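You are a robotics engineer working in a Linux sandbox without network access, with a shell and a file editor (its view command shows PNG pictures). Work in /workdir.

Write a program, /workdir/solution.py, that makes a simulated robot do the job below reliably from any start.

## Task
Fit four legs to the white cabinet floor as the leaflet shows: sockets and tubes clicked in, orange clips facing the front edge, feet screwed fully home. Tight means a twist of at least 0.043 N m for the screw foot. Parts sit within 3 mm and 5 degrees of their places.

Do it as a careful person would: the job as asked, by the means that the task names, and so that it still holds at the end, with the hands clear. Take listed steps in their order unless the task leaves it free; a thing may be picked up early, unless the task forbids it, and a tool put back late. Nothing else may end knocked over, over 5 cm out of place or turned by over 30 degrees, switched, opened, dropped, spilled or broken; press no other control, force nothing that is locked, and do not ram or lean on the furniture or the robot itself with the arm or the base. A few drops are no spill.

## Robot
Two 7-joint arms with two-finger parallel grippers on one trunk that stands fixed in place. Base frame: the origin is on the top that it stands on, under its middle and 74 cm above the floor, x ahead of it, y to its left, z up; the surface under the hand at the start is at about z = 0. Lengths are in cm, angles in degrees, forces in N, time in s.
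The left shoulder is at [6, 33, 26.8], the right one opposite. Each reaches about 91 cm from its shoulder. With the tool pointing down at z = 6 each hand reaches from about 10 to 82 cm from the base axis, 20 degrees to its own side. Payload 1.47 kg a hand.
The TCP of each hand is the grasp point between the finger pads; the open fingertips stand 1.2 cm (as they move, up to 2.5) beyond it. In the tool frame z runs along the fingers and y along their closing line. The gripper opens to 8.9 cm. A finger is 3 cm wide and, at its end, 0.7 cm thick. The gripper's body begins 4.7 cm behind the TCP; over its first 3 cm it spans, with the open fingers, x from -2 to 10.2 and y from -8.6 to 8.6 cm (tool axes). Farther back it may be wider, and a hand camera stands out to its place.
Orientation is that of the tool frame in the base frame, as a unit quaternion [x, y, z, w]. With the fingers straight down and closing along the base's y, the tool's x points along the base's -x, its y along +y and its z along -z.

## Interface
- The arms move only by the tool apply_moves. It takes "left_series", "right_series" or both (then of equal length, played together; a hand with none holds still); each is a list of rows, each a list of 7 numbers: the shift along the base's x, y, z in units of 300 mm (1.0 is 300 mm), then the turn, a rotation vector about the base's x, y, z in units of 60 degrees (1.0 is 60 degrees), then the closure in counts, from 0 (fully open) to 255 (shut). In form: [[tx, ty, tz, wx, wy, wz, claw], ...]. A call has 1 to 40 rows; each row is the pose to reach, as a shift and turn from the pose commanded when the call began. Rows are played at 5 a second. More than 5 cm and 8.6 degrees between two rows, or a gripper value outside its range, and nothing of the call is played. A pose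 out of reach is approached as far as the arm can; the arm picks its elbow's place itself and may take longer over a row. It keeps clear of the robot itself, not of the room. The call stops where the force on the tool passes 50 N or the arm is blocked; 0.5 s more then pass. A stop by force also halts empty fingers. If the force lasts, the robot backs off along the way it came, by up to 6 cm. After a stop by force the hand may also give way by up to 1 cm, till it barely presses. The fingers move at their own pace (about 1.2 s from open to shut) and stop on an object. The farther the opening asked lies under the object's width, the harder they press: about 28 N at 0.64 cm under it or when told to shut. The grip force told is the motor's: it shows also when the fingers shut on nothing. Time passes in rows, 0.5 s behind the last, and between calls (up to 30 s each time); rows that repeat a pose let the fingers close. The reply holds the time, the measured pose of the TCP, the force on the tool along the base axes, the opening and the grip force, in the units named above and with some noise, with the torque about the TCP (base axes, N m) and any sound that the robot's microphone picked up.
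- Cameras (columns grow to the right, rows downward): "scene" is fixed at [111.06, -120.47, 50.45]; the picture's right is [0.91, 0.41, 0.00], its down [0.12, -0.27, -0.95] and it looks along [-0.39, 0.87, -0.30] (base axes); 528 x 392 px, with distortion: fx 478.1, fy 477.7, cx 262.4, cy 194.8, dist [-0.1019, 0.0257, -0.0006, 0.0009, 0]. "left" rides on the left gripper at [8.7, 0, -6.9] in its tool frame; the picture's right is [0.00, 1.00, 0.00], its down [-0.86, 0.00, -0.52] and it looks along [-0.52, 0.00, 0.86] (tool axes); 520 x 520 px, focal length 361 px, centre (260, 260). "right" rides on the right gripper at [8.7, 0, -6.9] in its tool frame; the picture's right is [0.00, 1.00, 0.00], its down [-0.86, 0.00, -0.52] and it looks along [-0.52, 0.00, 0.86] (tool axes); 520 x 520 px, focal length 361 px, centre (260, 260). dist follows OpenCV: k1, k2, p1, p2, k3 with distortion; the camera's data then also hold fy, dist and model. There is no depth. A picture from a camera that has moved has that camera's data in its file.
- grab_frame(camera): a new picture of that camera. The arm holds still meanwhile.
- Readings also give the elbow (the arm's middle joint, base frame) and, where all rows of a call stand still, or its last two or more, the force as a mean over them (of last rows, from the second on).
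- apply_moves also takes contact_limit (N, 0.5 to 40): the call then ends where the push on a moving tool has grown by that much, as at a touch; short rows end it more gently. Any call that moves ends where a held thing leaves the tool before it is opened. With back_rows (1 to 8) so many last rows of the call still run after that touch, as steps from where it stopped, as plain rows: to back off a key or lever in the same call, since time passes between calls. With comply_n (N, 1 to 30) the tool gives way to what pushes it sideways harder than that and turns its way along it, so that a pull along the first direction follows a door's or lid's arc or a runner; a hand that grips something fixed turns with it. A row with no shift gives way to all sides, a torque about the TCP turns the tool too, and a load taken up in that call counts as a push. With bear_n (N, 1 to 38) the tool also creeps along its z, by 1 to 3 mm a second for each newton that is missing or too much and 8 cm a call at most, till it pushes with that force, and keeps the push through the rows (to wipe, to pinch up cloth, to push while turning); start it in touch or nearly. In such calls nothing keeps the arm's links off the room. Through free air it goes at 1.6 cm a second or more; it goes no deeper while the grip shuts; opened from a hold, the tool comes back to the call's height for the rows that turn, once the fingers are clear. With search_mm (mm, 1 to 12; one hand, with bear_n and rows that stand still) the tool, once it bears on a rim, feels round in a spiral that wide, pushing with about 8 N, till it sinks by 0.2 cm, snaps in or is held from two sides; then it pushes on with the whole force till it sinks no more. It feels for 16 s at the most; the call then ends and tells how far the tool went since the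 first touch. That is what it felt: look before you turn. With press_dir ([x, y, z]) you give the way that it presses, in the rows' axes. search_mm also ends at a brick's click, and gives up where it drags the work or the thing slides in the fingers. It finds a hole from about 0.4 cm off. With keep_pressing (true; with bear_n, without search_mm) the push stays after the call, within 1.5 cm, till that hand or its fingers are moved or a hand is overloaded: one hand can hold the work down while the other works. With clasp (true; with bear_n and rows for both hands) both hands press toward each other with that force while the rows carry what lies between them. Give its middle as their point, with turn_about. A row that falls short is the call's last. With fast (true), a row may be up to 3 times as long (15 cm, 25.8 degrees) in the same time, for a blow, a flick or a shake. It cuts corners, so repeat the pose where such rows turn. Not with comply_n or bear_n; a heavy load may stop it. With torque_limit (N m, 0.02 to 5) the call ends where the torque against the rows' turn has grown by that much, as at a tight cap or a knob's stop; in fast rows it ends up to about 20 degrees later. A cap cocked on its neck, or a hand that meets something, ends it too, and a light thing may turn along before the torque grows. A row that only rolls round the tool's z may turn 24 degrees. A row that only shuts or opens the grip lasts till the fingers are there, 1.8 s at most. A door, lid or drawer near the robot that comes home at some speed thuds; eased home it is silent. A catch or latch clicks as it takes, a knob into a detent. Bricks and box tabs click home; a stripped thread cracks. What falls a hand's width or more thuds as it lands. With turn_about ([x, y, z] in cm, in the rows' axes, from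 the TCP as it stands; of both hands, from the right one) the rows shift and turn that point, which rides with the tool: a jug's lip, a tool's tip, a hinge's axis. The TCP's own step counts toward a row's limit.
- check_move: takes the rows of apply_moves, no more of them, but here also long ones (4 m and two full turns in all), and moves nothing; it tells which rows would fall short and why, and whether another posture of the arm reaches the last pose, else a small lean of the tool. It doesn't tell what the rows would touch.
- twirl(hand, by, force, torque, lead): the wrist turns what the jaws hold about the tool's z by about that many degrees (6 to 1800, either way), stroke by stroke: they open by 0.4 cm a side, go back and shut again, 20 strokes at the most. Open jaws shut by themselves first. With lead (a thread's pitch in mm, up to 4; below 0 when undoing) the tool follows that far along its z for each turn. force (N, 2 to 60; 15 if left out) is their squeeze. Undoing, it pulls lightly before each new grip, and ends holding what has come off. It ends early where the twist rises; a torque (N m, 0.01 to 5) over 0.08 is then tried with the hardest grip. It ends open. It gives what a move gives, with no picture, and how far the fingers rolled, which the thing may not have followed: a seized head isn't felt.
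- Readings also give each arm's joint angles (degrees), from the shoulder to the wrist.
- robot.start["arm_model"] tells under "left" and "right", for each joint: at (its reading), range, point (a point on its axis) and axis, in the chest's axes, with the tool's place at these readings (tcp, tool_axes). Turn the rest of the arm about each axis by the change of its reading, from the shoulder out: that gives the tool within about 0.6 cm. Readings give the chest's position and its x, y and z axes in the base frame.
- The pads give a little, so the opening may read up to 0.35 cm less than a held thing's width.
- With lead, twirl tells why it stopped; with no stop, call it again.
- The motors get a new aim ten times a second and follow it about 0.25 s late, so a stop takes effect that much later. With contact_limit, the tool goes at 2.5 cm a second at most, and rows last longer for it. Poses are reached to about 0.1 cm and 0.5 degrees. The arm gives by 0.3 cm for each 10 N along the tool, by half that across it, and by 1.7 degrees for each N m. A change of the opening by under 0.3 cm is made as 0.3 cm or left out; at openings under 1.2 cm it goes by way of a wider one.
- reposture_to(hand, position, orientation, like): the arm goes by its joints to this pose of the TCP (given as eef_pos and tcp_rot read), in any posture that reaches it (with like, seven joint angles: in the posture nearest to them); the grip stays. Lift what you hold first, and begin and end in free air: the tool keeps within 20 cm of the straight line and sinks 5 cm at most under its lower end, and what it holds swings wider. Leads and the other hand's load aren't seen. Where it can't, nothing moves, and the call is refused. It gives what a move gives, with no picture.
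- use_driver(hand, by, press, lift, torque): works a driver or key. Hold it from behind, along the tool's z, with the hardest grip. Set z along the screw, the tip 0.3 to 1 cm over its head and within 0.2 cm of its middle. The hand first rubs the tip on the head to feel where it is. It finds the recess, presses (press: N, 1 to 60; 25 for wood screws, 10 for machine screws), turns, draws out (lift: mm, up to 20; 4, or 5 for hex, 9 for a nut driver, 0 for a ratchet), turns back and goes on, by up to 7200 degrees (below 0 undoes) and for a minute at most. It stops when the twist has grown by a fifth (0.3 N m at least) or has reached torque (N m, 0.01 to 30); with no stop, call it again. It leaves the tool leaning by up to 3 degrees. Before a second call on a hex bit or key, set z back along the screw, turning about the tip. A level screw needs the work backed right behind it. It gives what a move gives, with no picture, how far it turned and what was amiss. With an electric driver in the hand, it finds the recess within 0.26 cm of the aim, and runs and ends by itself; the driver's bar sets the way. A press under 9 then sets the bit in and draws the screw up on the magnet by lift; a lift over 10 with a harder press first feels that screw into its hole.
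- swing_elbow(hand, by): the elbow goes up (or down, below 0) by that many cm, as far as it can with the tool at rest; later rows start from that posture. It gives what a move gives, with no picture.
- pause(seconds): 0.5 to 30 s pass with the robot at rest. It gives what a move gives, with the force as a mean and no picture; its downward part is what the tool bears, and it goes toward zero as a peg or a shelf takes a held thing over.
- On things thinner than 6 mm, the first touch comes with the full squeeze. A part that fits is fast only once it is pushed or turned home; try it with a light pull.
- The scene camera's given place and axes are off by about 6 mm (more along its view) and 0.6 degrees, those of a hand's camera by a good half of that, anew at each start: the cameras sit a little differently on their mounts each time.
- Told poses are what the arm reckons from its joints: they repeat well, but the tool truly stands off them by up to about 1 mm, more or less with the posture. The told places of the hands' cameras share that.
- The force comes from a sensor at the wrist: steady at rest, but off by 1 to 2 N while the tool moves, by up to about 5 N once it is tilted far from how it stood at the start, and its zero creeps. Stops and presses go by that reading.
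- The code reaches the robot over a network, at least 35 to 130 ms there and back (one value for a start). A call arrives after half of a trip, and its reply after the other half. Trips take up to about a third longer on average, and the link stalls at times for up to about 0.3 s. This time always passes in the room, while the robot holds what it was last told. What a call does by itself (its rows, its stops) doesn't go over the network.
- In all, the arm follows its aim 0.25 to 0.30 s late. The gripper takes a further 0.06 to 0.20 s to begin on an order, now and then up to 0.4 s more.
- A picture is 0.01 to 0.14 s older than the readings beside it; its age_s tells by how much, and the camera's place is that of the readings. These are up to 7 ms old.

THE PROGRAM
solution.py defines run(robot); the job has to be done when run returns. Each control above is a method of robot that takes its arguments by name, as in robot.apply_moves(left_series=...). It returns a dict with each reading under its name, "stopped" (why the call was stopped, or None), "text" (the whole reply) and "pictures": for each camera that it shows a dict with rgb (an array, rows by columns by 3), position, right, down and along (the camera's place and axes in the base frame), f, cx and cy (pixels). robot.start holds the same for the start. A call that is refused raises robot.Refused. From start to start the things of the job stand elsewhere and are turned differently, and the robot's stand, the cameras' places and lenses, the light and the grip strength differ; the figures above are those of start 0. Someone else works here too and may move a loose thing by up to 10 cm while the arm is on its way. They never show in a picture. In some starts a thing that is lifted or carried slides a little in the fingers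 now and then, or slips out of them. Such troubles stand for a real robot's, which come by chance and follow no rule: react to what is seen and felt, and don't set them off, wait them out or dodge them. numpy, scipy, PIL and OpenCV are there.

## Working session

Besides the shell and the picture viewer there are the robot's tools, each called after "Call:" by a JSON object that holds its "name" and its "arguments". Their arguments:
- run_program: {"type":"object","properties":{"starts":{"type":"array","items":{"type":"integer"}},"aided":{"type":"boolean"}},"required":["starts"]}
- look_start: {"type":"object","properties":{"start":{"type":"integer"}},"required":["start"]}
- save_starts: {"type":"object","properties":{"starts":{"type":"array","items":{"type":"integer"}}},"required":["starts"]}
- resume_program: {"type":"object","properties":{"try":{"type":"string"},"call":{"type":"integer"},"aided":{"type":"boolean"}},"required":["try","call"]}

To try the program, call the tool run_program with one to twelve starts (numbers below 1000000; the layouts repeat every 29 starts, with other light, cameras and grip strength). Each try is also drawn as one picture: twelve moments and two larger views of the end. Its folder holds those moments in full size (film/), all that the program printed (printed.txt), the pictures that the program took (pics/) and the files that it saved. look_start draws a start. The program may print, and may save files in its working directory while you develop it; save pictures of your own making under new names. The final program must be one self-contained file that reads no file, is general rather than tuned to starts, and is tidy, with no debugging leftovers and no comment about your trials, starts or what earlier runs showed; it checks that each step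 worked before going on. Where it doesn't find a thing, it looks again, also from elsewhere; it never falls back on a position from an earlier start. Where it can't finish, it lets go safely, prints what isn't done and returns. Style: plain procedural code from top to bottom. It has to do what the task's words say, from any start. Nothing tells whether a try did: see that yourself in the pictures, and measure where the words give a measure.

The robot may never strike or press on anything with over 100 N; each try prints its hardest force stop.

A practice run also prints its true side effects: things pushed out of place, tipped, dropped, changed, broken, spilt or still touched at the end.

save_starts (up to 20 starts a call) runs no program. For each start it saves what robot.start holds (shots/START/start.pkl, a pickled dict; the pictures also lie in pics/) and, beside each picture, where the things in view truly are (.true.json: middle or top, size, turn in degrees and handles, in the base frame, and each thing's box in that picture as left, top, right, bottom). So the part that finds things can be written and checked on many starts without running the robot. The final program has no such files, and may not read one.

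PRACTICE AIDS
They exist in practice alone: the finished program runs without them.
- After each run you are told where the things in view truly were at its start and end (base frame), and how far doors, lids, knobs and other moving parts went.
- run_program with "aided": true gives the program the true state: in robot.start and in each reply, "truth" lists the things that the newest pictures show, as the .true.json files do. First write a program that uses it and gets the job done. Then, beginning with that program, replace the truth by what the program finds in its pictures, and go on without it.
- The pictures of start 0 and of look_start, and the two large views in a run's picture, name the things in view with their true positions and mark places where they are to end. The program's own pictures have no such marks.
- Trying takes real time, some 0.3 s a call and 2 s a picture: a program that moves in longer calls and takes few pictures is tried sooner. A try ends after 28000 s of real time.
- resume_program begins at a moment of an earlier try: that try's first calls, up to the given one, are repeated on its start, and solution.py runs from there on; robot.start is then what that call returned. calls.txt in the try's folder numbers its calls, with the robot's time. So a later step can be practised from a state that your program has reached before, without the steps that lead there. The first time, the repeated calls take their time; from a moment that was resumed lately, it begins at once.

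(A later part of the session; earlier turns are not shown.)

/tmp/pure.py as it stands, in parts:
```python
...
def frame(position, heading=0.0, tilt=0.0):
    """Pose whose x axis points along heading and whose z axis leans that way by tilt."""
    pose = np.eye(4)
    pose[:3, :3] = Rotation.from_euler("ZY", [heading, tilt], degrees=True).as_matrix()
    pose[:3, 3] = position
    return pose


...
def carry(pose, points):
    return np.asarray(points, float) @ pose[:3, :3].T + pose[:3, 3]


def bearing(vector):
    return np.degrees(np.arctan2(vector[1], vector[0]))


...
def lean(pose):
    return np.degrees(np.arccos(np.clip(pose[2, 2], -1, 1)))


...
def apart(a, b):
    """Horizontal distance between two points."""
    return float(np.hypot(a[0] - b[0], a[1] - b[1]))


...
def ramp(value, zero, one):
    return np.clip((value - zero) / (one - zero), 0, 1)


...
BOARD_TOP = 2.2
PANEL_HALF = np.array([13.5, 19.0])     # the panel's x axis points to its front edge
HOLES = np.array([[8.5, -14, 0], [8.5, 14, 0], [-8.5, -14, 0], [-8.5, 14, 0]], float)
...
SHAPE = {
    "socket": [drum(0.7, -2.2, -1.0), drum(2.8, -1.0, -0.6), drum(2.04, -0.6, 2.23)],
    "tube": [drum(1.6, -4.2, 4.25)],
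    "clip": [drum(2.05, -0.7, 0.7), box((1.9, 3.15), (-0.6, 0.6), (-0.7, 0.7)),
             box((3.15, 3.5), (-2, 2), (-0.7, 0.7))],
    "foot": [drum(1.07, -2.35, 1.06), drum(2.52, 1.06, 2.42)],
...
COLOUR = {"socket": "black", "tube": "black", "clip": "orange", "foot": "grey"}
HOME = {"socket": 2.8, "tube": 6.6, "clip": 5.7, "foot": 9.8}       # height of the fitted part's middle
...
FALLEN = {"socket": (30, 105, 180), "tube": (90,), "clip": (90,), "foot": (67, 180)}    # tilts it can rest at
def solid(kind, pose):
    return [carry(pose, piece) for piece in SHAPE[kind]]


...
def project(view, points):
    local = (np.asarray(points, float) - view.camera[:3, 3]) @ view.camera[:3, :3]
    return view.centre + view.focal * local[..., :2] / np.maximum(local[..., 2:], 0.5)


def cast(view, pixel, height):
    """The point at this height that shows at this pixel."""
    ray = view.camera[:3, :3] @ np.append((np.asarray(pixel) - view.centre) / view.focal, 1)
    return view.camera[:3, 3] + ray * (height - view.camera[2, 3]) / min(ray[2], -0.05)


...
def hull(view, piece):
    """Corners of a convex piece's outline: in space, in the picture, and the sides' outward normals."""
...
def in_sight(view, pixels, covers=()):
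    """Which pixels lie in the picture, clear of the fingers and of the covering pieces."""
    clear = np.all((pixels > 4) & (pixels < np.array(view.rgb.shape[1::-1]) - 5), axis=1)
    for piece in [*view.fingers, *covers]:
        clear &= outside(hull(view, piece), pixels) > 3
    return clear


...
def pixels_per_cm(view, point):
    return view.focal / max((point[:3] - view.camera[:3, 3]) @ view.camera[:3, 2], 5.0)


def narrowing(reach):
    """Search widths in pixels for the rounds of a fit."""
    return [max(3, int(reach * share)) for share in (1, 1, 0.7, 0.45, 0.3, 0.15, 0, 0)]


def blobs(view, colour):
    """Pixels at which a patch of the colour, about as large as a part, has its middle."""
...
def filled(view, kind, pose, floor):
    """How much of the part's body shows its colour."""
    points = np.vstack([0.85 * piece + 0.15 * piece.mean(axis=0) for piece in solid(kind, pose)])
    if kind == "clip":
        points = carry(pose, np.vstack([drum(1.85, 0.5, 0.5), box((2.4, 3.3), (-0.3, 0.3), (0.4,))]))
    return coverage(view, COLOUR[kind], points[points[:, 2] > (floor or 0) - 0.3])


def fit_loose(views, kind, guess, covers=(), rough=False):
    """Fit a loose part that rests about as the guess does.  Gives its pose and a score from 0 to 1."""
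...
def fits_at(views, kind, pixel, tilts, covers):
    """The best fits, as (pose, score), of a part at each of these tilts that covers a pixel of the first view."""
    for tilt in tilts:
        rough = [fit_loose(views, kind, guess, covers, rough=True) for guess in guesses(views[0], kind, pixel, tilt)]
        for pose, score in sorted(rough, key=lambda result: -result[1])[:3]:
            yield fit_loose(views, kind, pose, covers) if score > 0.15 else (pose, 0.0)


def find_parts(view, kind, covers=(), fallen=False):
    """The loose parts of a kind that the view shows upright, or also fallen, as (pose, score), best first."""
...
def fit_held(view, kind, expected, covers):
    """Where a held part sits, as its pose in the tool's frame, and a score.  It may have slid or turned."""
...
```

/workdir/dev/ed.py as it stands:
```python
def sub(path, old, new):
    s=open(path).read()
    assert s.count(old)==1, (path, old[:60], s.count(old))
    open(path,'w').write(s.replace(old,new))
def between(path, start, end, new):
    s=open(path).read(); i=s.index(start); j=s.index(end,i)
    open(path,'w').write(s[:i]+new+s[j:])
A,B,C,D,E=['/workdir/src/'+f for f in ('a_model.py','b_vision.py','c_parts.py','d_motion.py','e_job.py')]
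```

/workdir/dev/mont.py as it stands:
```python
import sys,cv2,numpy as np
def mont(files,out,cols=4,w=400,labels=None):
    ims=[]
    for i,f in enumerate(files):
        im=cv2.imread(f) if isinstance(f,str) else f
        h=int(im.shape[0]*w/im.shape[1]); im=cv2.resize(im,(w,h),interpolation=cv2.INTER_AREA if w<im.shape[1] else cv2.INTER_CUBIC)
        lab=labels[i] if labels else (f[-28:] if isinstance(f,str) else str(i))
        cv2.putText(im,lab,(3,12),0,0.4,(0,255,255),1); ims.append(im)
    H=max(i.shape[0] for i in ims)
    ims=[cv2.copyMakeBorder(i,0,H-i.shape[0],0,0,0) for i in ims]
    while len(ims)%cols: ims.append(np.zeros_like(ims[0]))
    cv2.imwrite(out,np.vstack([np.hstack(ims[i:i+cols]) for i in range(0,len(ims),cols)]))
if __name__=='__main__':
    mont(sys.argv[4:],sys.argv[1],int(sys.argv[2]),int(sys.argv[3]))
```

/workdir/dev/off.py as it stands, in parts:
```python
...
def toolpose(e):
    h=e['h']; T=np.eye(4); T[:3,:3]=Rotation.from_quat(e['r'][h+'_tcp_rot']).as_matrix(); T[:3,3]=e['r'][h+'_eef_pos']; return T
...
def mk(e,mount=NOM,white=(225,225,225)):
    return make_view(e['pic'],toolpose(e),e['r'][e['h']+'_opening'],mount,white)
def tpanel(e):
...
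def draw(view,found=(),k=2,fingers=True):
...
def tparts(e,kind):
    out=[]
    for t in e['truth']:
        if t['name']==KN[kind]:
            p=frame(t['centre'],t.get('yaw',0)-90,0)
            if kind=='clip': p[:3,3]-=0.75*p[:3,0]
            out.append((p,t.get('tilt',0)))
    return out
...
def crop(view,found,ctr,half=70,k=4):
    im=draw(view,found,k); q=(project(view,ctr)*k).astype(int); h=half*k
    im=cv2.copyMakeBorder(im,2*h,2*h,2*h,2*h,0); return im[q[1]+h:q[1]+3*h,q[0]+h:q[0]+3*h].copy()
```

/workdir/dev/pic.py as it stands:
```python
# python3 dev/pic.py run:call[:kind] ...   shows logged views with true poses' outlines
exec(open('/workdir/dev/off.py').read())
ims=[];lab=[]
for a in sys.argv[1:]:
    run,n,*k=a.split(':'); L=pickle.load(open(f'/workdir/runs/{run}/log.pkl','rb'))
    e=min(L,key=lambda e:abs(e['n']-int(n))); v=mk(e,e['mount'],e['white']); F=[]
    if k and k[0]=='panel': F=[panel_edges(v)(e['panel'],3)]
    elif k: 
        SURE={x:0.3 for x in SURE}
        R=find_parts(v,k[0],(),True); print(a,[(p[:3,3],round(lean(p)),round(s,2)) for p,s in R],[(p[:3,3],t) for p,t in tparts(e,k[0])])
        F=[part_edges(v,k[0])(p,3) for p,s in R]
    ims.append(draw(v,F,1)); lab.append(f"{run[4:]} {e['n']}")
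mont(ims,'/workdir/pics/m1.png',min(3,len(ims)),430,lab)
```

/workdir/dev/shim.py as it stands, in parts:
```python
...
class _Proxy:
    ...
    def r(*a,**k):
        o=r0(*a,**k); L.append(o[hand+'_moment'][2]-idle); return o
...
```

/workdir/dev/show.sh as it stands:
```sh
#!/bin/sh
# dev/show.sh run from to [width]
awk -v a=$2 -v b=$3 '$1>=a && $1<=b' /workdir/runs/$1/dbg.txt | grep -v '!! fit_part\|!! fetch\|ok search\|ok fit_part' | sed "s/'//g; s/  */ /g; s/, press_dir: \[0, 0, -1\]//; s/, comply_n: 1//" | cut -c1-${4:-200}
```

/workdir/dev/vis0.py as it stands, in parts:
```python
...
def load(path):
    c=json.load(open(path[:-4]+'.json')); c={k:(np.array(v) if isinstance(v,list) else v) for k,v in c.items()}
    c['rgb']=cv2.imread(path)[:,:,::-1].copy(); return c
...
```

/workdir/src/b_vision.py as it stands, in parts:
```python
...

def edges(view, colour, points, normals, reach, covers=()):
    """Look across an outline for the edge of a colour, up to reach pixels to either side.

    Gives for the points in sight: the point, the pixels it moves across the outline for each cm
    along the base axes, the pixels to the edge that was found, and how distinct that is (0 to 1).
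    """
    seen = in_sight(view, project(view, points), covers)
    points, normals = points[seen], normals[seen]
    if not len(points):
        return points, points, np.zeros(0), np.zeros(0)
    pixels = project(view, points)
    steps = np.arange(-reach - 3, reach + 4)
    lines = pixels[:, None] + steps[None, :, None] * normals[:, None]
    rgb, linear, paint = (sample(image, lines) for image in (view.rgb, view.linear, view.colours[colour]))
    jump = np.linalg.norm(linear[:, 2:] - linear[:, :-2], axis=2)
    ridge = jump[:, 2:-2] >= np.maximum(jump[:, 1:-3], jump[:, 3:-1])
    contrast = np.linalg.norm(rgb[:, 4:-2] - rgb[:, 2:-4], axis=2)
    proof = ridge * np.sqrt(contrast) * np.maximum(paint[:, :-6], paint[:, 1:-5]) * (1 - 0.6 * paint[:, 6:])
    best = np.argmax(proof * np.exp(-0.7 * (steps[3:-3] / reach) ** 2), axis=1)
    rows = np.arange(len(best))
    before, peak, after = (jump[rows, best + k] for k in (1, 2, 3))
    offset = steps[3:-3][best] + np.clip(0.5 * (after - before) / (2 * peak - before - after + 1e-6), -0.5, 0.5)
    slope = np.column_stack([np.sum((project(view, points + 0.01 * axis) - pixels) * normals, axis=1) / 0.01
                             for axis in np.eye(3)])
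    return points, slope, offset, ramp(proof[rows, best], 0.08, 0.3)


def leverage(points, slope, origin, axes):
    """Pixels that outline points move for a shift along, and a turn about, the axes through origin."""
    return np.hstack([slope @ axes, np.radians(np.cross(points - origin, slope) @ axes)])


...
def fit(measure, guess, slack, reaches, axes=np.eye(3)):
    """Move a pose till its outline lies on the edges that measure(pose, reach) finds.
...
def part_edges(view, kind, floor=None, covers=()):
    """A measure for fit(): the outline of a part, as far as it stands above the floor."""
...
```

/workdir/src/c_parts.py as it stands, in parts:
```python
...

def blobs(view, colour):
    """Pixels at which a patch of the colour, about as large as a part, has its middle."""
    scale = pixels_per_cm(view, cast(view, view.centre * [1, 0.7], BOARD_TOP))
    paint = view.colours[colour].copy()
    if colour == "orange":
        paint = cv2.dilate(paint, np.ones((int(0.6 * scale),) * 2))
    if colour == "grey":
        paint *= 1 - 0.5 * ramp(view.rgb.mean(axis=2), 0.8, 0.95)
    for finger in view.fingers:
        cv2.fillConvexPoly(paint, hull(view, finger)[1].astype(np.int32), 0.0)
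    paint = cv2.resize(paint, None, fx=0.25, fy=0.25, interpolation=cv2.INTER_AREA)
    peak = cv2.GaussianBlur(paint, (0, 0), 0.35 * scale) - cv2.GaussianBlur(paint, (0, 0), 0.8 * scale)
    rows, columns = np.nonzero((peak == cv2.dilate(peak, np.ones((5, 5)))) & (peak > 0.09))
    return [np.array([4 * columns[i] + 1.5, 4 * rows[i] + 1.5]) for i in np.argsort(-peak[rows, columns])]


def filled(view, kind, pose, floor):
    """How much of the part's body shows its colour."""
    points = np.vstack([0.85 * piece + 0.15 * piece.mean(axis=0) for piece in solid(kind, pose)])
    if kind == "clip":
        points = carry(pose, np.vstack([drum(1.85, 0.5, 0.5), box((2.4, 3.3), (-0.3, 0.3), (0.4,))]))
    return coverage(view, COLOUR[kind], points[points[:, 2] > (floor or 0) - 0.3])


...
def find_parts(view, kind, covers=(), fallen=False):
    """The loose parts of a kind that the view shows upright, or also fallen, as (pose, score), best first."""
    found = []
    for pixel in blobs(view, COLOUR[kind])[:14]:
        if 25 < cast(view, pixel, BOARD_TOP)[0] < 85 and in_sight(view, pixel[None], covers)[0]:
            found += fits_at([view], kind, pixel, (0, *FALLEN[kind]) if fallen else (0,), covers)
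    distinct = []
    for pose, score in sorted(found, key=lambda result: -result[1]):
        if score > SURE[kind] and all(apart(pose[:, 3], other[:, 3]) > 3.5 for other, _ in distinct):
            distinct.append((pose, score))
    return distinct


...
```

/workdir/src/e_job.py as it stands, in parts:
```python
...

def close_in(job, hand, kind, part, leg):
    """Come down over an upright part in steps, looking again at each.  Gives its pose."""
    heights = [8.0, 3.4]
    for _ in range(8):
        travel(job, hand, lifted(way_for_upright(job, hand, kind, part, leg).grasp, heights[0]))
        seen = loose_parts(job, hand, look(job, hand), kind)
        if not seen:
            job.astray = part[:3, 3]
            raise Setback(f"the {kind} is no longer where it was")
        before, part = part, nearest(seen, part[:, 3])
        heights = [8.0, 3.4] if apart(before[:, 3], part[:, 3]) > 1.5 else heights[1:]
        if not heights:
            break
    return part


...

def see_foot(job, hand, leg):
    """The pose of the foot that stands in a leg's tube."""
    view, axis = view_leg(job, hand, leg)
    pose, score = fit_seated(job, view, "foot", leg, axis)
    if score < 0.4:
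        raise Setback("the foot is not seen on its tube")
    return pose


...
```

```bash
cd /workdir; F="bear_n\|load\|found socket\|found tube\|found clip\|seated\|retake\|!! take\|unreachable"; dev/show.sh 031_start16 925 985 210 | grep -v "$F" | head -24; echo; dev/show.sh 031_start18 700 760 210 | grep -v "$F" | head -8;  echo; grep -n "DROP" runs/031_start24/dbg.txt | tail -1; dev/show.sh 031_start24 950 1330 210 | grep -v "$F" | grep "DROP\|stereo\|found foot z36 \[(\|!!\|examined" | head -30
```

```text
 926 1574.9 leg 0 [ 65.07 -26.2 ] local [0.01 0. ] err [0.07 0. ] panel err [ 0.12 -0.02] -0.3 [55.1, -13.1, 0.9] 96.0
 931 1583.4 stereo [(180, 0, 4.2, 0.51), (152, -69, 4.8, 0.34), (152, -70, 4.7, 0.34), (80, -68, 2.3, 0.32), (180, 0, 2.9, 0.3), (80, 85, 2.2, 0.28), (34, 2, 2.2, 0.26)]
 931 1583.4 examined [ 59.97 -24.29 4.24] 0 180 err [-0.03 0.01 -0.06] 180
 932 1583.4 way right H-60 t55 [ 59.97 -24.29 4.78] room 1.2 (layover, array([ 52.22, -17.12, 4.52]), 95, 120, H-60 t-30)
 940 1602.8 ok take [right, foot, 0]
 948 1617.0 ok put_down [right]
 950 1619.3 found foot z36 []
 952 1623.5 found foot z36 [([ 41.9 -50.17 5.62], 180, -180, 0.91, [-0.1 -0.07 2.72], 0)]
 952 1623.5 found foot z36 [([ 42.18 -50.01 3.07], 0, 0, 0.86, [0.18 0.09 0.17], 0)]
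 955 1630.0 !! see_leg the legs place is not where it was
 960 1639.0 stereo [(0, 0, 2.9, 0.89), (0, 0, 2.9, 0.89), (14, -28, 2.9, 0.85), (25, -23, 3.1, 0.77), (23, -24, 3.0, 0.75), (163, -163, 6.1, 0.72), (153, -176, 6.0, 0.69)]
 960 1639.0 examined [ 42.01 -50.05 2.86] 0 0 err [ 0.01 0.05 -0.04] 0
 966 1653.5 ok take [right, foot, 0]
 969 1656.8 held foot [-0.02 0.02 2.41] score 0.75 lean 0.2 err [-0.01 0.01 -0.06] true tilt 0 
 969 1656.8 !! see_leg the legs place is not where it was
 969 1656.8 !! insert the legs place is not where it was
 977 1669.7 held foot [-0.03 0.02 2.41] score 0.77 lean 0.4 err [-0.07 0. 0.05] true tilt 0 
 977 1669.7 !! see_leg the legs place is not where it was
 977 1669.7 !! insert the legs place is not where it was
 985 1682.6 held foot [-0.03 0.02 2.41] score 0.77 lean 0.2 err [-0.06 0.04 0.06] true tilt 0 
 985 1682.6 !! see_leg the legs place is not where it was
 985 1682.6 !! insert the legs place is not where it was

 719 1171.5 leg 1 [60.88 7.15] local [-0.03 0.01] err [-0.02 0.05] panel err [ 0.05 -0. ] -0.1 [52.1, -6.7, 0.9] 89.0
 719 1171.5 foot height 9.77 true [60.8 7.1 9.8]
 719 1171.5 ok screw_home [left, 1]
 722 1175.9 found foot z36 []
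 722 1175.9 found foot z36 [([33.5 28.02 3.04], 180, -180, 0.79, [ 0.4 -0.08 0.54], 180)]
 722 1175.9 found foot z36 []
 725 1182.9 leg 3 [43.87 7.48] local [-0.01 0. ] err [-0.03 -0.02] panel err [-0.03 -0.01] -0.2 [52.1, -6.7, 0.9] 89.0
 730 1191.0 stereo [(180, 0, 2.4, 0.74), (180, 0, 2.4, 0.74), (157, 61, 2.7, 0.63), (157, 75, 2.6, 0.62), (159, 128, 2.8, 0.56), (82, 54, 1.8, 0.26), (62, 52, 1.8, 0.25)]

416: 812 1313.8 DROP foot [45.67  6.07 21.  ]
 957 1574.6 stereo [(180, 0, 4.3, 0.53), (157, -76, 4.5, 0.37), (158, 110, 4.5, 0.35), (180, 0, 2.8, 0.3), (158, -34, 4.0, 0.29), (36, 37, 3.4, 0.28), (81, 39, 3.3, 0.27)]
 957 1574.6 examined [52.6 5.79 4.29] 0 180 err [ 0. -0.01 -0.01] 180
 973 1609.6 found foot z36 [([ 54.58 -12.6 3.88], 67, -28, 0.83, [-0.02 0. 0.18], 67)]
 981 1624.2 stereo [(66, -27, 3.7, 0.63), (66, -27, 3.7, 0.63), (67, -27, 3.7, 0.63), (114, 153, 5.1, 0.42), (77, -31, 3.4, 0.41), (0, 0, 2.8, 0.4), (0, 0, 2.8, 0.4)]
 981 1624.2 examined [ 54.6 -12.55 3.73] -27 66 err [0. 0.05 0.03] 67
1080 1788.3 found foot z36 [([ 43.92 -16.17 2.19], 72, -176, 0.59, [-0.08 0.83 -1.51], 66)]
1088 1802.2 stereo [(66, -172, 3.3, 0.54), (80, -179, 2.9, 0.51), (113, 9, 4.5, 0.37), (100, 3, 3.7, 0.33), (39, -157, 2.5, 0.3), (56, 82, 2.6, 0.28), (155, -88, 3.8, 0.26)]
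1088 1802.2 examined [ 43.9 -16.78 3.34] -172 66 err [-0.1 0.22 -0.36] 66
1118 1859.7 found foot z36 [([ 40.92 -22.8 3.98], 73, 173, 0.62, [ -8.18 -11.3 0.28], 66)]
1295 2180.9 found foot z36 [([ 49.18 -11.45 2.18], 54, -158, 0.57, [ 0.08 0.05 -1.52], 66)]
1303 2196.4 stereo [(66, 175, 3.7, 0.63), (66, 175, 3.7, 0.63), (66, 175, 3.7, 0.63), (67, 175, 3.7, 0.62), (114, -4, 5.1, 0.37), (53, 178, 3.3, 0.35), (126, -142, 3.5, 0.26)]
1303 2196.4 examined [ 49.13 -11.46 3.69] 175 66 err [ 0.03 0.04 -0.01] 66
```

```bash
cd /workdir; dev/show.sh 031_start16 931 950 260 | grep " \. " | head; dev/show.sh 031_start24 1088 1150 160 | grep -v "found socket\|found tube\|found clip" | head -24; python3 dev/pic.py 031_start16:950:foot 031_start16:955:panel 031_start16:969:panel 031_start24:1118:foot 031_start24:1150:foot 031_start24:1295:foot | cut -c1-250
```

```text
1088 1802.2 stereo [(66, -172, 3.3, 0.54), (80, -179, 2.9, 0.51), (113, 9, 4.5, 0.37), (100, 3, 3.7, 0.33), (39, -157, 2.5, 0.3), (56, 82, 2.6, 0.28), (155, -88
1088 1802.2 examined [ 43.9 -16.78 3.34] -172 66 err [-0.1 0.22 -0.36] 66
1088 1802.2 way None
1092 1802.2 way_out right 0 H84 t0 [ 43.49 -17.13 4.63] width 5.9
1097 1819.3 ok take [right, foot, 2]
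1104 1831.1 ok put_down [right]
1106 1834.4 found foot z36 []
1108 1839.3 found foot z36 []
1110 1843.6 found foot z36 []
1112 1848.1 found foot z36 []
1114 1851.5 found foot z36 []
1118 1859.7 found foot z36 [([ 40.92 -22.8 3.98], 73, 173, 0.62, [ -8.18 -11.3 0.28], 66)]
1120 1865.3 found foot z36 []
1122 1868.8 found foot z36 []
1124 1873.1 found foot z36 []
1126 1876.8 found foot z36 []
1133 1887.1 seated foot [ 42.84 -21.77 10.99] score 0.11 filled 0.42 true [ 49.1 -11.5 3.7]
1133 1887.1 ok retake [right, foot, 2]
1136 1890.7 found foot z36 []
1138 1894.9 found foot z36 []
1140 1898.8 found foot z36 []
1142 1903.1 found foot z36 []
1144 1907.0 found foot z36 []
1148 1917.0 found foot z36 []
031_start16:950:foot [(array([ 48.23, -27.37,   5.54]), 180, np.float64(0.78)), (array([44.85,  0.35,  2.07]), 180, np.float64(0.63)), (array([ 51.6 , -15.5 ,   3.97]), 69, np.float64(0.5)), (array([43.52,  4.73,  4.37]), 58, np.float64(0.49)), (arra
031_start24:1118:foot [(array([ 61.01, -25.52,   6.06]), 0, np.float64(0.57)), (array([ 63.53, -27.96,   2.66]), 52, np.float64(0.47)), (array([65.42,  8.09,  4.78]), 54, np.float64(0.45)), (array([45.32,  8.07,  5.44]), 0, np.float64(0.41)), (array(
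031_start24:1150:foot [(array([64.66, -1.69,  4.17]), 66, np.float64(0.64)), (array([43.43,  0.14,  3.96]), 61, np.float64(0.51)), (array([27.06, 14.77,  3.86]), 68, np.float64(0.37)), (array([65.15,  7.17,  1.69]), 62, np.float64(0.35))] [(array([45
031_start24:1295:foot [(array([ 49.18, -11.45,   2.18]), 54, np.float64(0.57)), (array([ 31.1 , -24.19,   4.1 ]), 66, np.float64(0.51)), (array([ 58.49, -19.78,   4.54]), 64, np.float64(0.46)), (array([ 62.15, -27.43,   2.73]), 0, np.float64(0.38))] 
```

View /workdir/pics/m1.png

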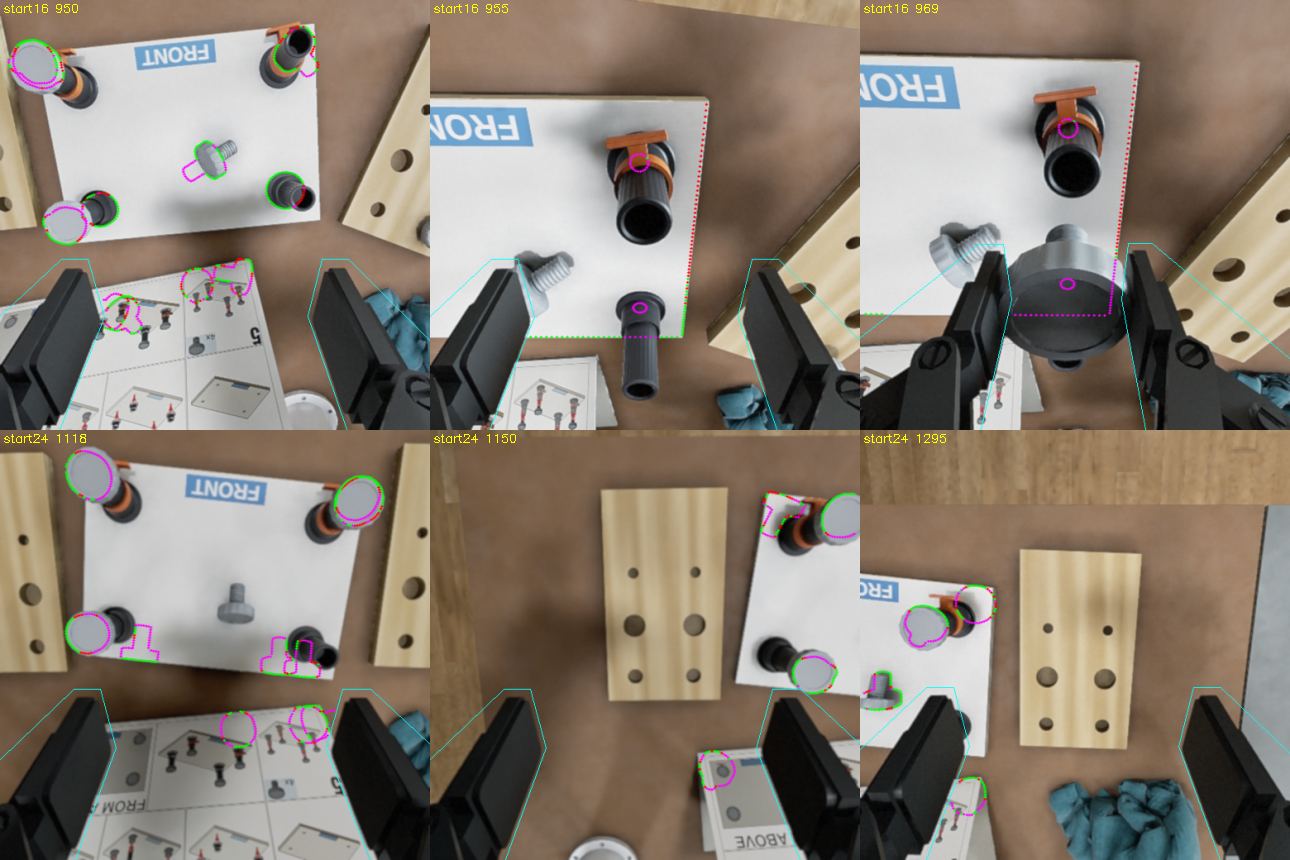

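```bash
cd /workdir; cat > /tmp/e.py <<'EOF'
exec(open('/workdir/dev/ed.py').read())
between(C,'def blobs(','def filled(','''def blobs(view, colour):
    """Pixels at which a patch of the colour, about as large as a part, has its middle."""
    scale = pixels_per_cm(view, cast(view, view.centre * [1, 0.7], BOARD_TOP))
    paints, light = [view.colours[colour]], view.rgb.mean(axis=2)
    if colour == "orange":
        paints = [cv2.dilate(paints[0], np.ones((int(0.6 * scale),) * 2))]
    if colour == "grey":        # on the white panel it stands out only by being darker
        paints = [paints[0] * (1 - 0.5 * ramp(light, 0.8, 0.95)), paints[0] * ramp(light, 1.0, 0.6)]
    peak = 0.0
    for paint in paints:
        paint = paint.copy()
        for finger in view.fingers:
            cv2.fillConvexPoly(paint, hull(view, finger)[1].astype(np.int32), 0.0)
        paint = cv2.resize(paint, None, fx=0.25, fy=0.25, interpolation=cv2.INTER_AREA)
        near, wide = (cv2.GaussianBlur(paint, (0, 0), share * scale) for share in (0.35, 0.8))
        peak = np.maximum(peak, near - wide)
    rows, columns = np.nonzero((peak == cv2.dilate(peak, np.ones((5, 5)))) & (peak > 0.09))
    return [np.array([4 * columns[i] + 1.5, 4 * rows[i] + 1.5]) for i in np.argsort(-peak[rows, columns])]


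''')
sub(C,'''    for pixel in blobs(view, COLOUR[kind])[:14]:
        if 25 < cast(view, pixel, BOARD_TOP)[0] < 85 and in_sight(view, pixel[None], covers)[0]:
            found += fits_at([view], kind, pixel, (0, *FALLEN[kind]) if fallen else (0,), covers)
''','''    pixels = [pixel for pixel in blobs(view, COLOUR[kind])
              if 25 < cast(view, pixel, BOARD_TOP)[0] < 85 and in_sight(view, pixel[None], covers)[0]]
    for pixel in pixels[:14]:
        found += fits_at([view], kind, pixel, (0, *FALLEN[kind]) if fallen else (0,), covers)
''')
EOF
python3 /tmp/e.py; cat > dev/t14.py <<'EOF'
exec(open('/workdir/dev/off.py').read())
from multiprocessing import Pool
cv2.setNumThreads(1)
SURE={k:0.3 for k in SURE}
def covers(e):
    out=[]
    for l,f in enumerate(e['fitted']):
        for k in f:
            if k in SHAPE: out+=solid(k,frame((*carry(e['panel'],HOLES[l])[:2],HOME[k]),bearing(e['panel'][:,0])))
    return out
def one(a):
    d,e,kind=a; v=mk(e,e['mount'],e['white']); C=covers(e)
    legs=[carry(e['panel'],HOLES[l]) for l in range(4) if e['fitted'][l]]
    R=[(p,s) for p,s in find_parts(v,kind,C,True) if all(apart(p[:,3],q)>3 for q in legs)]
    T=tparts(e,kind); hit=[];fp=[]
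    for p,t in T:
        if t>10 and p[2,3]>0 and p[2,3]<7 and in_sight(v,project(v,p[:3,3])[None]+np.array([[0,0],[18,0],[-18,0],[0,18],[0,-18]]),C).all():
            hit.append((d,e['n'],kind,t,max([s for q,s in R if apart(q[:,3],p[:,3])<3.5],default=0)))
    for q,s in R:
        if all(apart(q[:,3],p[:,3])>3.5 for p,t in T): fp.append((d,e['n'],kind,q[:3,3],s))
    return hit,fp
J=[]
for d in sorted(glob.glob('/workdir/runs/03[01]_*')+glob.glob('/workdir/runs/029_*')):
    L=pickle.load(open(d+'/log.pkl','rb')); n=0
    for e in L:
        if 'search overview' in e['tag']:
            for kind in SHAPE:
                if any(t>10 and p[2,3]<7 and not (kind=='clip' and t>170 and p[2,3]>5) for p,t in tparts(e,kind)) and n<24: J.append((d[-11:],e,kind)); n+=1
with Pool(8) as P: R=P.map(one,J)
for kind in SHAPE:
    H=[h for a,b in R for h in a if h[2]==kind]; F=[f for a,b in R for f in b if f[2]==kind]
    print(kind,len([j for j in J if j[2]==kind]),'views; true',len(H),[sum(h[4]>t for h in H) for t in (.3,.35,.4,.45,.5,.55,.6)],'false',[sum(f[4]>t for f in F) for t in (.3,.35,.4,.45,.5,.55,.6)])
    print('  low',[(h[0],h[1],h[3],round(float(h[4]),2)) for h in H if h[4]<.4][:10])
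    print('  fp',[(f[0],f[1],str(f[3].round()),round(float(f[4]),2)) for f in F if f[4]>.5][:8])
EOF
nproc; time OMP_NUM_THREADS=1 OPENBLAS_NUM_THREADS=1 python3 dev/t14.py
```

```text
2
socket 32 views; true 27 [np.int64(27), np.int64(27), np.int64(27), np.int64(27), np.int64(27), np.int64(27), np.int64(26)] false [np.int64(37), np.int64(28), np.int64(19), np.int64(16), np.int64(9), np.int64(8), np.int64(6)]
  low []
  fp [('031_start16', 181, '[44. 15.  2.]', 0.55), ('031_start24', 152, '[41. 19.  2.]', 0.62), ('031_start24', 152, '[48. 29.  2.]', 0.58), ('031_start33', 138, '[44. 23.  2.]', 0.97), ('031_start33', 138, '[38. 33.  1.]', 0.86), ('031_start41', 154, '[54. 25.  2.]', 0.5), ('031_start56', 206, '[47. 35.  2.]', 0.81), ('031_start56', 220, '[47. 35.  1.]', 0.83)]
tube 39 views; true 36 [np.int64(36), np.int64(36), np.int64(36), np.int64(34), np.int64(33), np.int64(28), np.int64(26)] false [np.int64(22), np.int64(10), np.int64(7), np.int64(6), np.int64(1), np.int64(1), np.int64(0)]
  low []
  fp [('031_start56', 649, '[35. -6.  2.]', 0.56)]
clip 95 views; true 41 [np.int64(40), np.int64(40), np.int64(40), np.int64(40), np.int64(39), np.int64(39), np.int64(38)] false [0, 0, 0, 0, 0, 0, 0]
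  low [('030_start50', 294, 180, 0.0)]
  fp []
foot 178 views; true 126 [np.int64(120), np.int64(117), np.int64(111), np.int64(99), np.int64(94), np.int64(90), np.int64(78)] false [np.int64(699), np.int64(483), np.int64(240), np.int64(86), np.int64(24), np.int64(6), np.int64(2)]
  low [('029_start45', 614, 66, 0.0), ('029_start45', 651, 66, 0.0), ('029_start45', 669, 66, 0.0), ('029_start49', 602, 66, 0.38), ('029_start49', 629, 67, 0.37), ('029_start49', 633, 67, 0.39), ('029_start49', 641, 67, 0.0), ('029_start49', 663, 67, 0.32), ('029_start49', 695, 67, 0.38), ('030_start43', 488, 98, 0.4)]
  fp [('029_start44', 362, '[ 26. -10.   2.]', 0.7), ('029_start44', 614, '[ 30. -17.   4.]', 0.53), ('029_start44', 624, '[ 31. -16.   4.]', 0.52), ('029_start44', 654, '[ 30. -17.   4.]', 0.52), ('029_start44', 664, '[ 28. -17.   2.]', 0.52), ('029_start45', 614, '[ 28. -26.   4.]', 0.53), ('029_start45', 655, '[ 33. -16.   2.]', 0.51), ('029_start45', 669, '[43.  2.  2.]', 0.51)]
real	6m27.532s
user	12m35.354s
sys	0m1.713s
```

```bash
cd /workdir; cat > dev/t15.py <<'EOF'
exec(open('/workdir/dev/off.py').read())
cv2.setNumThreads(1)
src=open('/workdir/src/b_vision.py').read()
i=src.index('def edges('); j=src.index('def leverage(')
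E0=edges
new=src[i:j].replace("(1 - 0.6 * paint[:, 6:])","(1 - 0.6 * paint[:, 6:] * ramp((rgb[:, 6:] - rgb[:, :-6]).mean(axis=2), 0.1, 0.03))")
exec(new); E1=edges
def covers(e):
    out=[]
    for l,f in enumerate(e['fitted']):
        for k in f:
            if k in SHAPE: out+=solid(k,frame((*carry(e['panel'],HOLES[l])[:2],HOME[k]),bearing(e['panel'][:,0])))
    return out
SURE={k:0.3 for k in SURE}
J=[]
for d in sorted(glob.glob('/workdir/runs/03[01]_*')+glob.glob('/workdir/runs/029_*')):
    L=pickle.load(open(d+'/log.pkl','rb')); n=0
    for e in L:
        if 'search overview' in e['tag'] and n<2:
            for p,t in tparts(e,'foot'):
                if t>10 and 3.3<p[2,3]<4.5 and np.all(np.abs(carry(np.linalg.inv(e['panel']),p[:3,3])[:2])<PANEL_HALF):
                    v=mk(e,e['mount'],e['white'])
                    if in_sight(v,project(v,p[:3,3])[None]+np.array([[0,0],[18,0],[-18,0],[0,18],[0,-18]]),covers(e)).all(): J.append((d[-11:],e,p,t)); n+=1; break
for d,e,p,t in J:
    v=mk(e,e['mount'],e['white']); C=covers(e); out=[]
    legs=[carry(e['panel'],HOLES[l]) for l in range(4) if e['fitted'][l]]
    for edges in (E0,E1):
        R=[(q,s) for q,s in find_parts(v,'foot',C,True) if all(apart(q[:,3],l)>3 for l in legs)]
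        out+=[max([s for q,s in R if apart(q[:,3],p[:,3])<3.5],default=0),max([s for q,s in R if all(apart(q[:,3],x[:,3])>3.5 for x,_ in tparts(e,'foot'))],default=0)]
    print(d,e['n'],t,np.array(out),flush=True)
EOF
time OMP_NUM_THREADS=1 OPENBLAS_NUM_THREADS=1 python3 dev/t15.py
```

```text
029_start44 505 66 [0.52 0.42 0.58 0.48]
029_start44 533 180 [0.59 0.41 1.   0.46]
029_start45 589 66 [0.85 0.45 1.   0.54]
029_start45 614 66 [0.   0.53 0.72 0.48]
029_start49 594 66 [0.53 0.42 0.44 0.46]
029_start49 598 66 [0.75 0.5  0.98 0.57]
030_start45 596 66 [0.8  0.4  1.   0.44]
030_start45 600 66 [0.76 0.48 0.93 0.51]
030_start47 623 180 [0.67 0.44 1.   0.47]
030_start47 645 67 [0.91 0.39 1.   0.44]
030_start50 479 66 [0.94 0.43 1.   0.45]
030_start50 504 180 [0.7  0.4  1.   0.49]
031_start16 923 180 [0.76 0.49 0.93 0.49]
031_start16 950 66 [0.85 0.47 0.95 0.58]
031_start24 758 66 [0.43 0.37 0.58 0.5 ]
031_start24 762 66 [0.62 0.38 0.84 0.44]
031_start33 1099 66 [0.95 0.39 1.   0.44]
031_start33 1103 66 [0.59 0.43 0.79 0.53]
031_start41 631 180 [0.44 0.43 0.97 0.5 ]
031_start41 697 180 [0.66 0.41 0.95 0.38]
031_start56 1083 66 [0.98 0.51 1.   0.65]
real	2m5.731s
user	2m3.718s
sys	0m1.479s
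```

```bash
cd /workdir; cp src/b_vision.py /tmp/b_old.py; cat > /tmp/e.py <<'EOF'
exec(open('/workdir/dev/ed.py').read())
sub(B,'''    proof = ridge * np.sqrt(contrast) * np.maximum(paint[:, :-6], paint[:, 1:-5]) * (1 - 0.6 * paint[:, 6:])
''','''    inner, outer = np.maximum(paint[:, :-6], paint[:, 1:-5]), paint[:, 6:]
    if colour == "grey":        # what is clearly lighter beyond the edge is the white panel
        outer = outer * ramp((rgb[:, 6:] - rgb[:, :-6]).mean(axis=2), 0.1, 0.03)
    proof = ridge * np.sqrt(contrast) * inner * (1 - 0.6 * outer)
''')
EOF
python3 /tmp/e.py; cat > dev/t16.py <<'EOF'
exec(open('/workdir/dev/off.py').read())
cv2.setNumThreads(1)
E1=edges
src=open('/tmp/b_old.py').read(); exec(src[src.index('def edges('):src.index('def leverage(')]); E0=edges
from collections import defaultdict
S=defaultdict(list)
hold=np.linalg.inv(frame((0,0,2.4))@np.diag([1.,-1,-1,1]))
for d in sorted(glob.glob('/workdir/runs/025_*'))[::2]+sorted(glob.glob('/workdir/runs/030_*')):
    L=pickle.load(open(d+'/log.pkl','rb'))
    for e in L:
        if e['mount'] is None or not all('tube' in f for f in e['fitted']) or sum('clip' in f for f in e['fitted'])<2: continue
        T=toolpose(e); F=tparts(e,'foot')
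        if not F: continue
        p,t=min(F,key=lambda x:np.linalg.norm(x[0][:3,3]-T[:3,3]))
        if t>5 or T[2,2]>-.99: continue
        v=mk(e,e['mount'],e['white'])
        for i,edges in enumerate((E0,E1)):
            if e['tag'].endswith('insert') and abs(e['r'][e['h']+'_opening']-5.08)<.2:
                q,s=fit_held(v,'foot',hold,()); q=T@q; S['held',i].append([*(T[:3,:3].T@(q[:3,3]-p[:3,3])),lean(q),s])
            elif ('screw_home' in e['tag'] or 'see_foot' in e['tag']) and abs(p[2,3]-9.8)<.15:
                q,s=max((fit(part_edges(v,'foot',10.85),frame((*p[:2,3],h)),[.1,.1,.4,0,0,0],narrowing(10)) for h in (9.8,10.4,11.0)),key=lambda r:r[1]); S['seated',i].append([*(q[:3,3]-p[:3,3]),0,s])
            elif 'close_in' in e['tag'] and T[2,3]<10:
                R=find_parts(v,'foot')
                if R: q,s=min(R,key=lambda r:apart(r[0][:,3],p[:,3])); S['loose',i].append([*(q[:3,3]-p[:3,3]),0,s])
                else: S['miss',i].append([0]*5)
for k in sorted(S):
    a=np.array(S[k]); print(k,len(a),'mean',a.mean(0),'sd',a.std(0),'max',np.abs(a).max(0)[:4],'min score %.2f'%a[:,4].min())
EOF
time OMP_NUM_THREADS=1 OPENBLAS_NUM_THREADS=1 python3 dev/t16.py
```

```text
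('held', 0) 31 mean [ 0.   -0.02  0.    0.29  0.82] sd [0.04 0.07 0.05 0.4  0.11] max [0.08 0.17 0.12 2.39] min score 0.46
('held', 1) 31 mean [ 0.   -0.02  0.    0.22  0.89] sd [0.04 0.07 0.05 0.12 0.08] max [0.07 0.17 0.12 0.41] min score 0.65
('loose', 0) 13 mean [ 0.04  0.01 -0.08  0.    0.88] sd [0.05 0.06 0.03 0.   0.03] max [0.13 0.14 0.15 0.  ] min score 0.82
('loose', 1) 12 mean [ 0.04  0.02 -0.09  0.    0.88] sd [0.05 0.06 0.03 0.   0.03] max [0.12 0.14 0.15 0.  ] min score 0.82
('miss', 1) 1 mean [0. 0. 0. 0. 0.] sd [0. 0. 0. 0. 0.] max [0 0 0 0] min score 0.00
('seated', 0) 40 mean [ 0.03  0.   -0.02  0.    0.81] sd [0.05 0.08 0.03 0.   0.08] max [0.14 0.16 0.08 0.  ] min score 0.56
('seated', 1) 40 mean [ 0.03  0.01 -0.03  0.    0.88] sd [0.05 0.07 0.03 0.   0.06] max [0.14 0.17 0.08 0.  ] min score 0.75
real	0m14.826s
user	0m14.188s
sys	0m0.525s
```

```bash
cd /workdir; cat > dev/t17.py <<'EOF'
exec(open('/workdir/dev/off.py').read())
cv2.setNumThreads(1)
E1=edges
src=open('/tmp/b_old.py').read(); exec(src[src.index('def edges('):src.index('def leverage(')]); E0=edges
from collections import defaultdict
S=defaultdict(list); ims=[]
for d in sorted(glob.glob('/workdir/runs/025_*')+glob.glob('/workdir/runs/022_*')+glob.glob('/workdir/runs/030_*')):
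    L=pickle.load(open(d+'/log.pkl','rb'))
    for e in L:
        if e['mount'] is None or not all('tube' in f for f in e['fitted']) or sum('clip' in f for f in e['fitted'])<2: continue
        T=toolpose(e); F=tparts(e,'foot')
        if not F or 'close_in' not in e['tag']: continue
        p,t=min(F,key=lambda x:np.linalg.norm(x[0][:3,3]-T[:3,3]))
        if t>5 or T[2,2]>-.99: continue
        v=mk(e,e['mount'],e['white'])
        for i,edges in enumerate((E0,E1)):
            R=[r for r in find_parts(v,'foot') if apart(r[0][:,3],p[:,3])<2]
            if R: q,s=R[0]; S[T[2,3]<10,i].append([*(q[:3,3]-p[:3,3]),0,s])
            else:
                px=blobs(v,'grey'); print('miss',d[-11:],e['n'],i,T[:3,3],p[:3,3],project(v,carry(p,[0,0,2])),px[:3],fit_loose([v],'foot',p)[1]); ims.append(draw(v,[],1))
for k in sorted(S):
    a=np.array(S[k]); print(k,len(a),'mean',a.mean(0),'sd',a.std(0),'max',np.abs(a).max(0)[:4],'min score %.2f'%a[:,4].min())
if ims: mont(ims[:3],'/workdir/pics/m1.png',min(3,len(ims)),430,['']*3)
EOF
time OMP_NUM_THREADS=1 OPENBLAS_NUM_THREADS=1 python3 dev/t17.py
```

```text
miss 030_start47 431 1 [46.09 28.3   8.6 ] [46.1 28.4  2.9] [255.11 318.66] [array([257.5, 313.5])] 0.36517084230886204
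(np.False_, 0) 14 mean [ 0.04  0.   -0.08  0.    0.92] sd [0.04 0.05 0.03 0.   0.03] max [0.09 0.13 0.12 0.  ] min score 0.87
(np.False_, 1) 14 mean [ 0.04  0.   -0.09  0.    0.92] sd [0.04 0.05 0.03 0.   0.03] max [0.09 0.13 0.13 0.  ] min score 0.86
(np.True_, 0) 13 mean [ 0.04  0.01 -0.08  0.    0.88] sd [0.05 0.06 0.03 0.   0.03] max [0.13 0.14 0.15 0.  ] min score 0.82
(np.True_, 1) 12 mean [ 0.04  0.02 -0.09  0.    0.88] sd [0.05 0.06 0.03 0.   0.03] max [0.12 0.14 0.15 0.  ] min score 0.82
real	0m4.690s
user	0m3.593s
sys	0m1.008s
```

```bash
cd /workdir; cat > dev/t18.py <<'EOF'
exec(open('/workdir/dev/off.py').read())
E1=edges
src=open('/tmp/b_old.py').read(); exec(src[src.index('def edges('):src.index('def leverage(')]); E0=edges
L=pickle.load(open('/workdir/runs/030_start47/log.pkl','rb')); e=[e for e in L if e['n']==431][0]; v=mk(e,e['mount'],e['white'])
p=frame((46.1,28.4,2.9)); ims=[]
for edges in (E0,E1):
    q,s=fit_loose([v],'foot',p); print(q[:3,3],s); ims.append(crop(v,[part_edges(v,'foot',2.2)(q,3)],p[:3,3]+[0,0,1.5],110,2))
mont(ims,'/workdir/pics/m1.png',2,440,['old','new'])
print(set(e['tag'] for e in pickle.load(open('/workdir/runs/025_start30/log.pkl','rb'))))
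EOF
python3 dev/t18.py
```

```text
[46.06 28.37  2.83] 0.8713172190629124
[46.02 28.4   2.77] 0.796658970783142
{'g search overview', 'fit_part g insert', 'fetch g take', 'g face_clip view_leg', 'g screw_home view_leg', 'calibrate locate_panel overview', 'assemble persist calibrate'}
```

View /workdir/pics/m1.png

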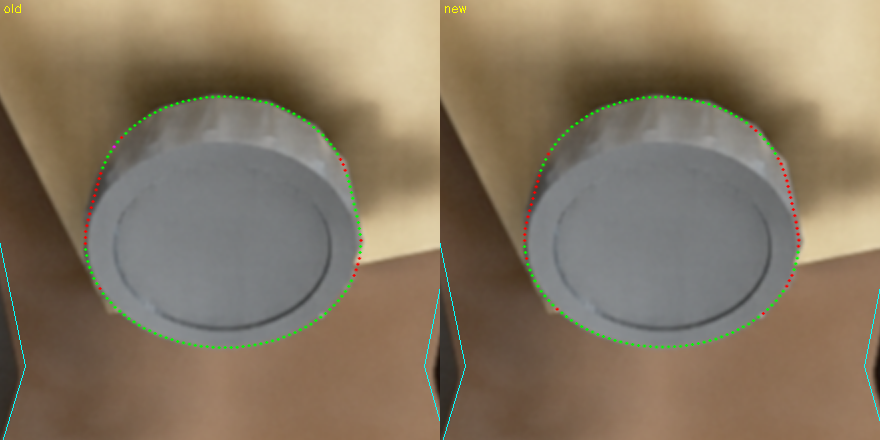

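```bash
cd /workdir; cat > /tmp/e.py <<'EOF'
exec(open('/workdir/dev/ed.py').read())
sub(B,'''    if colour == "grey":        # what is clearly lighter beyond the edge is the white panel
        outer = outer * ramp((rgb[:, 6:] - rgb[:, :-6]).mean(axis=2), 0.1, 0.03)
''','''    if colour == "grey":        # what is light beyond the edge, and lighter than within, is the white panel
        light = rgb.mean(axis=2)
        outer = outer * (1 - ramp(light[:, 6:], 0.55, 0.7) * ramp(light[:, 6:] - light[:, :-6], 0.03, 0.1))
''')
sub('/workdir/dev/t17.py',"'close_in' not in e['tag']","not ('close_in' in e['tag'] or e['tag']=='fetch g take')")
sub('/workdir/dev/t15.py',"for edges in (E0,E1):","for edges in (E0,):")
sub('/workdir/dev/t15.py',"print(d,e['n'],t,np.array(out),flush=True)","print(np.array(out),end='',flush=True)")
EOF
python3 /tmp/e.py; export OMP_NUM_THREADS=1 OPENBLAS_NUM_THREADS=1; (python3 dev/t17.py; python3 dev/t16.py) > /tmp/o1 & python3 dev/t15.py; wait; echo; cat /tmp/o1
```

```text
[0.58 0.48][1.   0.49][1.   0.54][0.71 0.48][0.62 0.49][0.88 0.57][1.   0.42][0.93 0.51][1.   0.46][1.   0.45][1.   0.45][1.   0.44][0.92 0.49][0.95 0.58][0.48 0.46][0.87 0.4 ][1.   0.41][0.7 0.5][0.97 0.51][0.95 0.39][1.   0.58]
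(np.False_, 0) 62 mean [ 0.01 -0.   -0.08  0.    0.9 ] sd [0.06 0.05 0.06 0.   0.06] max [0.15 0.13 0.28 0.  ] min score 0.70
(np.False_, 1) 62 mean [ 0.01 -0.   -0.09  0.    0.9 ] sd [0.06 0.05 0.06 0.   0.06] max [0.15 0.13 0.28 0.  ] min score 0.70
(np.True_, 0) 61 mean [ 0.02 -0.   -0.07  0.    0.86] sd [0.06 0.05 0.03 0.   0.06] max [0.14 0.14 0.15 0.  ] min score 0.64
(np.True_, 1) 61 mean [ 0.02  0.   -0.07  0.    0.86] sd [0.06 0.05 0.03 0.   0.06] max [0.14 0.14 0.15 0.  ] min score 0.64
('held', 0) 31 mean [ 0.   -0.02  0.    0.29  0.82] sd [0.04 0.07 0.05 0.4  0.11] max [0.08 0.17 0.12 2.39] min score 0.46
('held', 1) 31 mean [ 0.   -0.02  0.    0.29  0.85] sd [0.04 0.07 0.05 0.4  0.1 ] max [0.08 0.17 0.12 2.37] min score 0.48
('loose', 0) 13 mean [ 0.04  0.01 -0.08  0.    0.88] sd [0.05 0.06 0.03 0.   0.03] max [0.13 0.14 0.15 0.  ] min score 0.82
('loose', 1) 13 mean [ 0.04  0.01 -0.08  0.    0.88] sd [0.05 0.06 0.03 0.   0.03] max [0.13 0.14 0.15 0.  ] min score 0.82
('seated', 0) 40 mean [ 0.03  0.   -0.02  0.    0.81] sd [0.05 0.08 0.03 0.   0.08] max [0.14 0.16 0.08 0.  ] min score 0.56
('seated', 1) 40 mean [ 0.03  0.   -0.03  0.    0.84] sd [0.05 0.08 0.03 0.   0.08] max [0.14 0.17 0.08 0.  ] min score 0.61
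```

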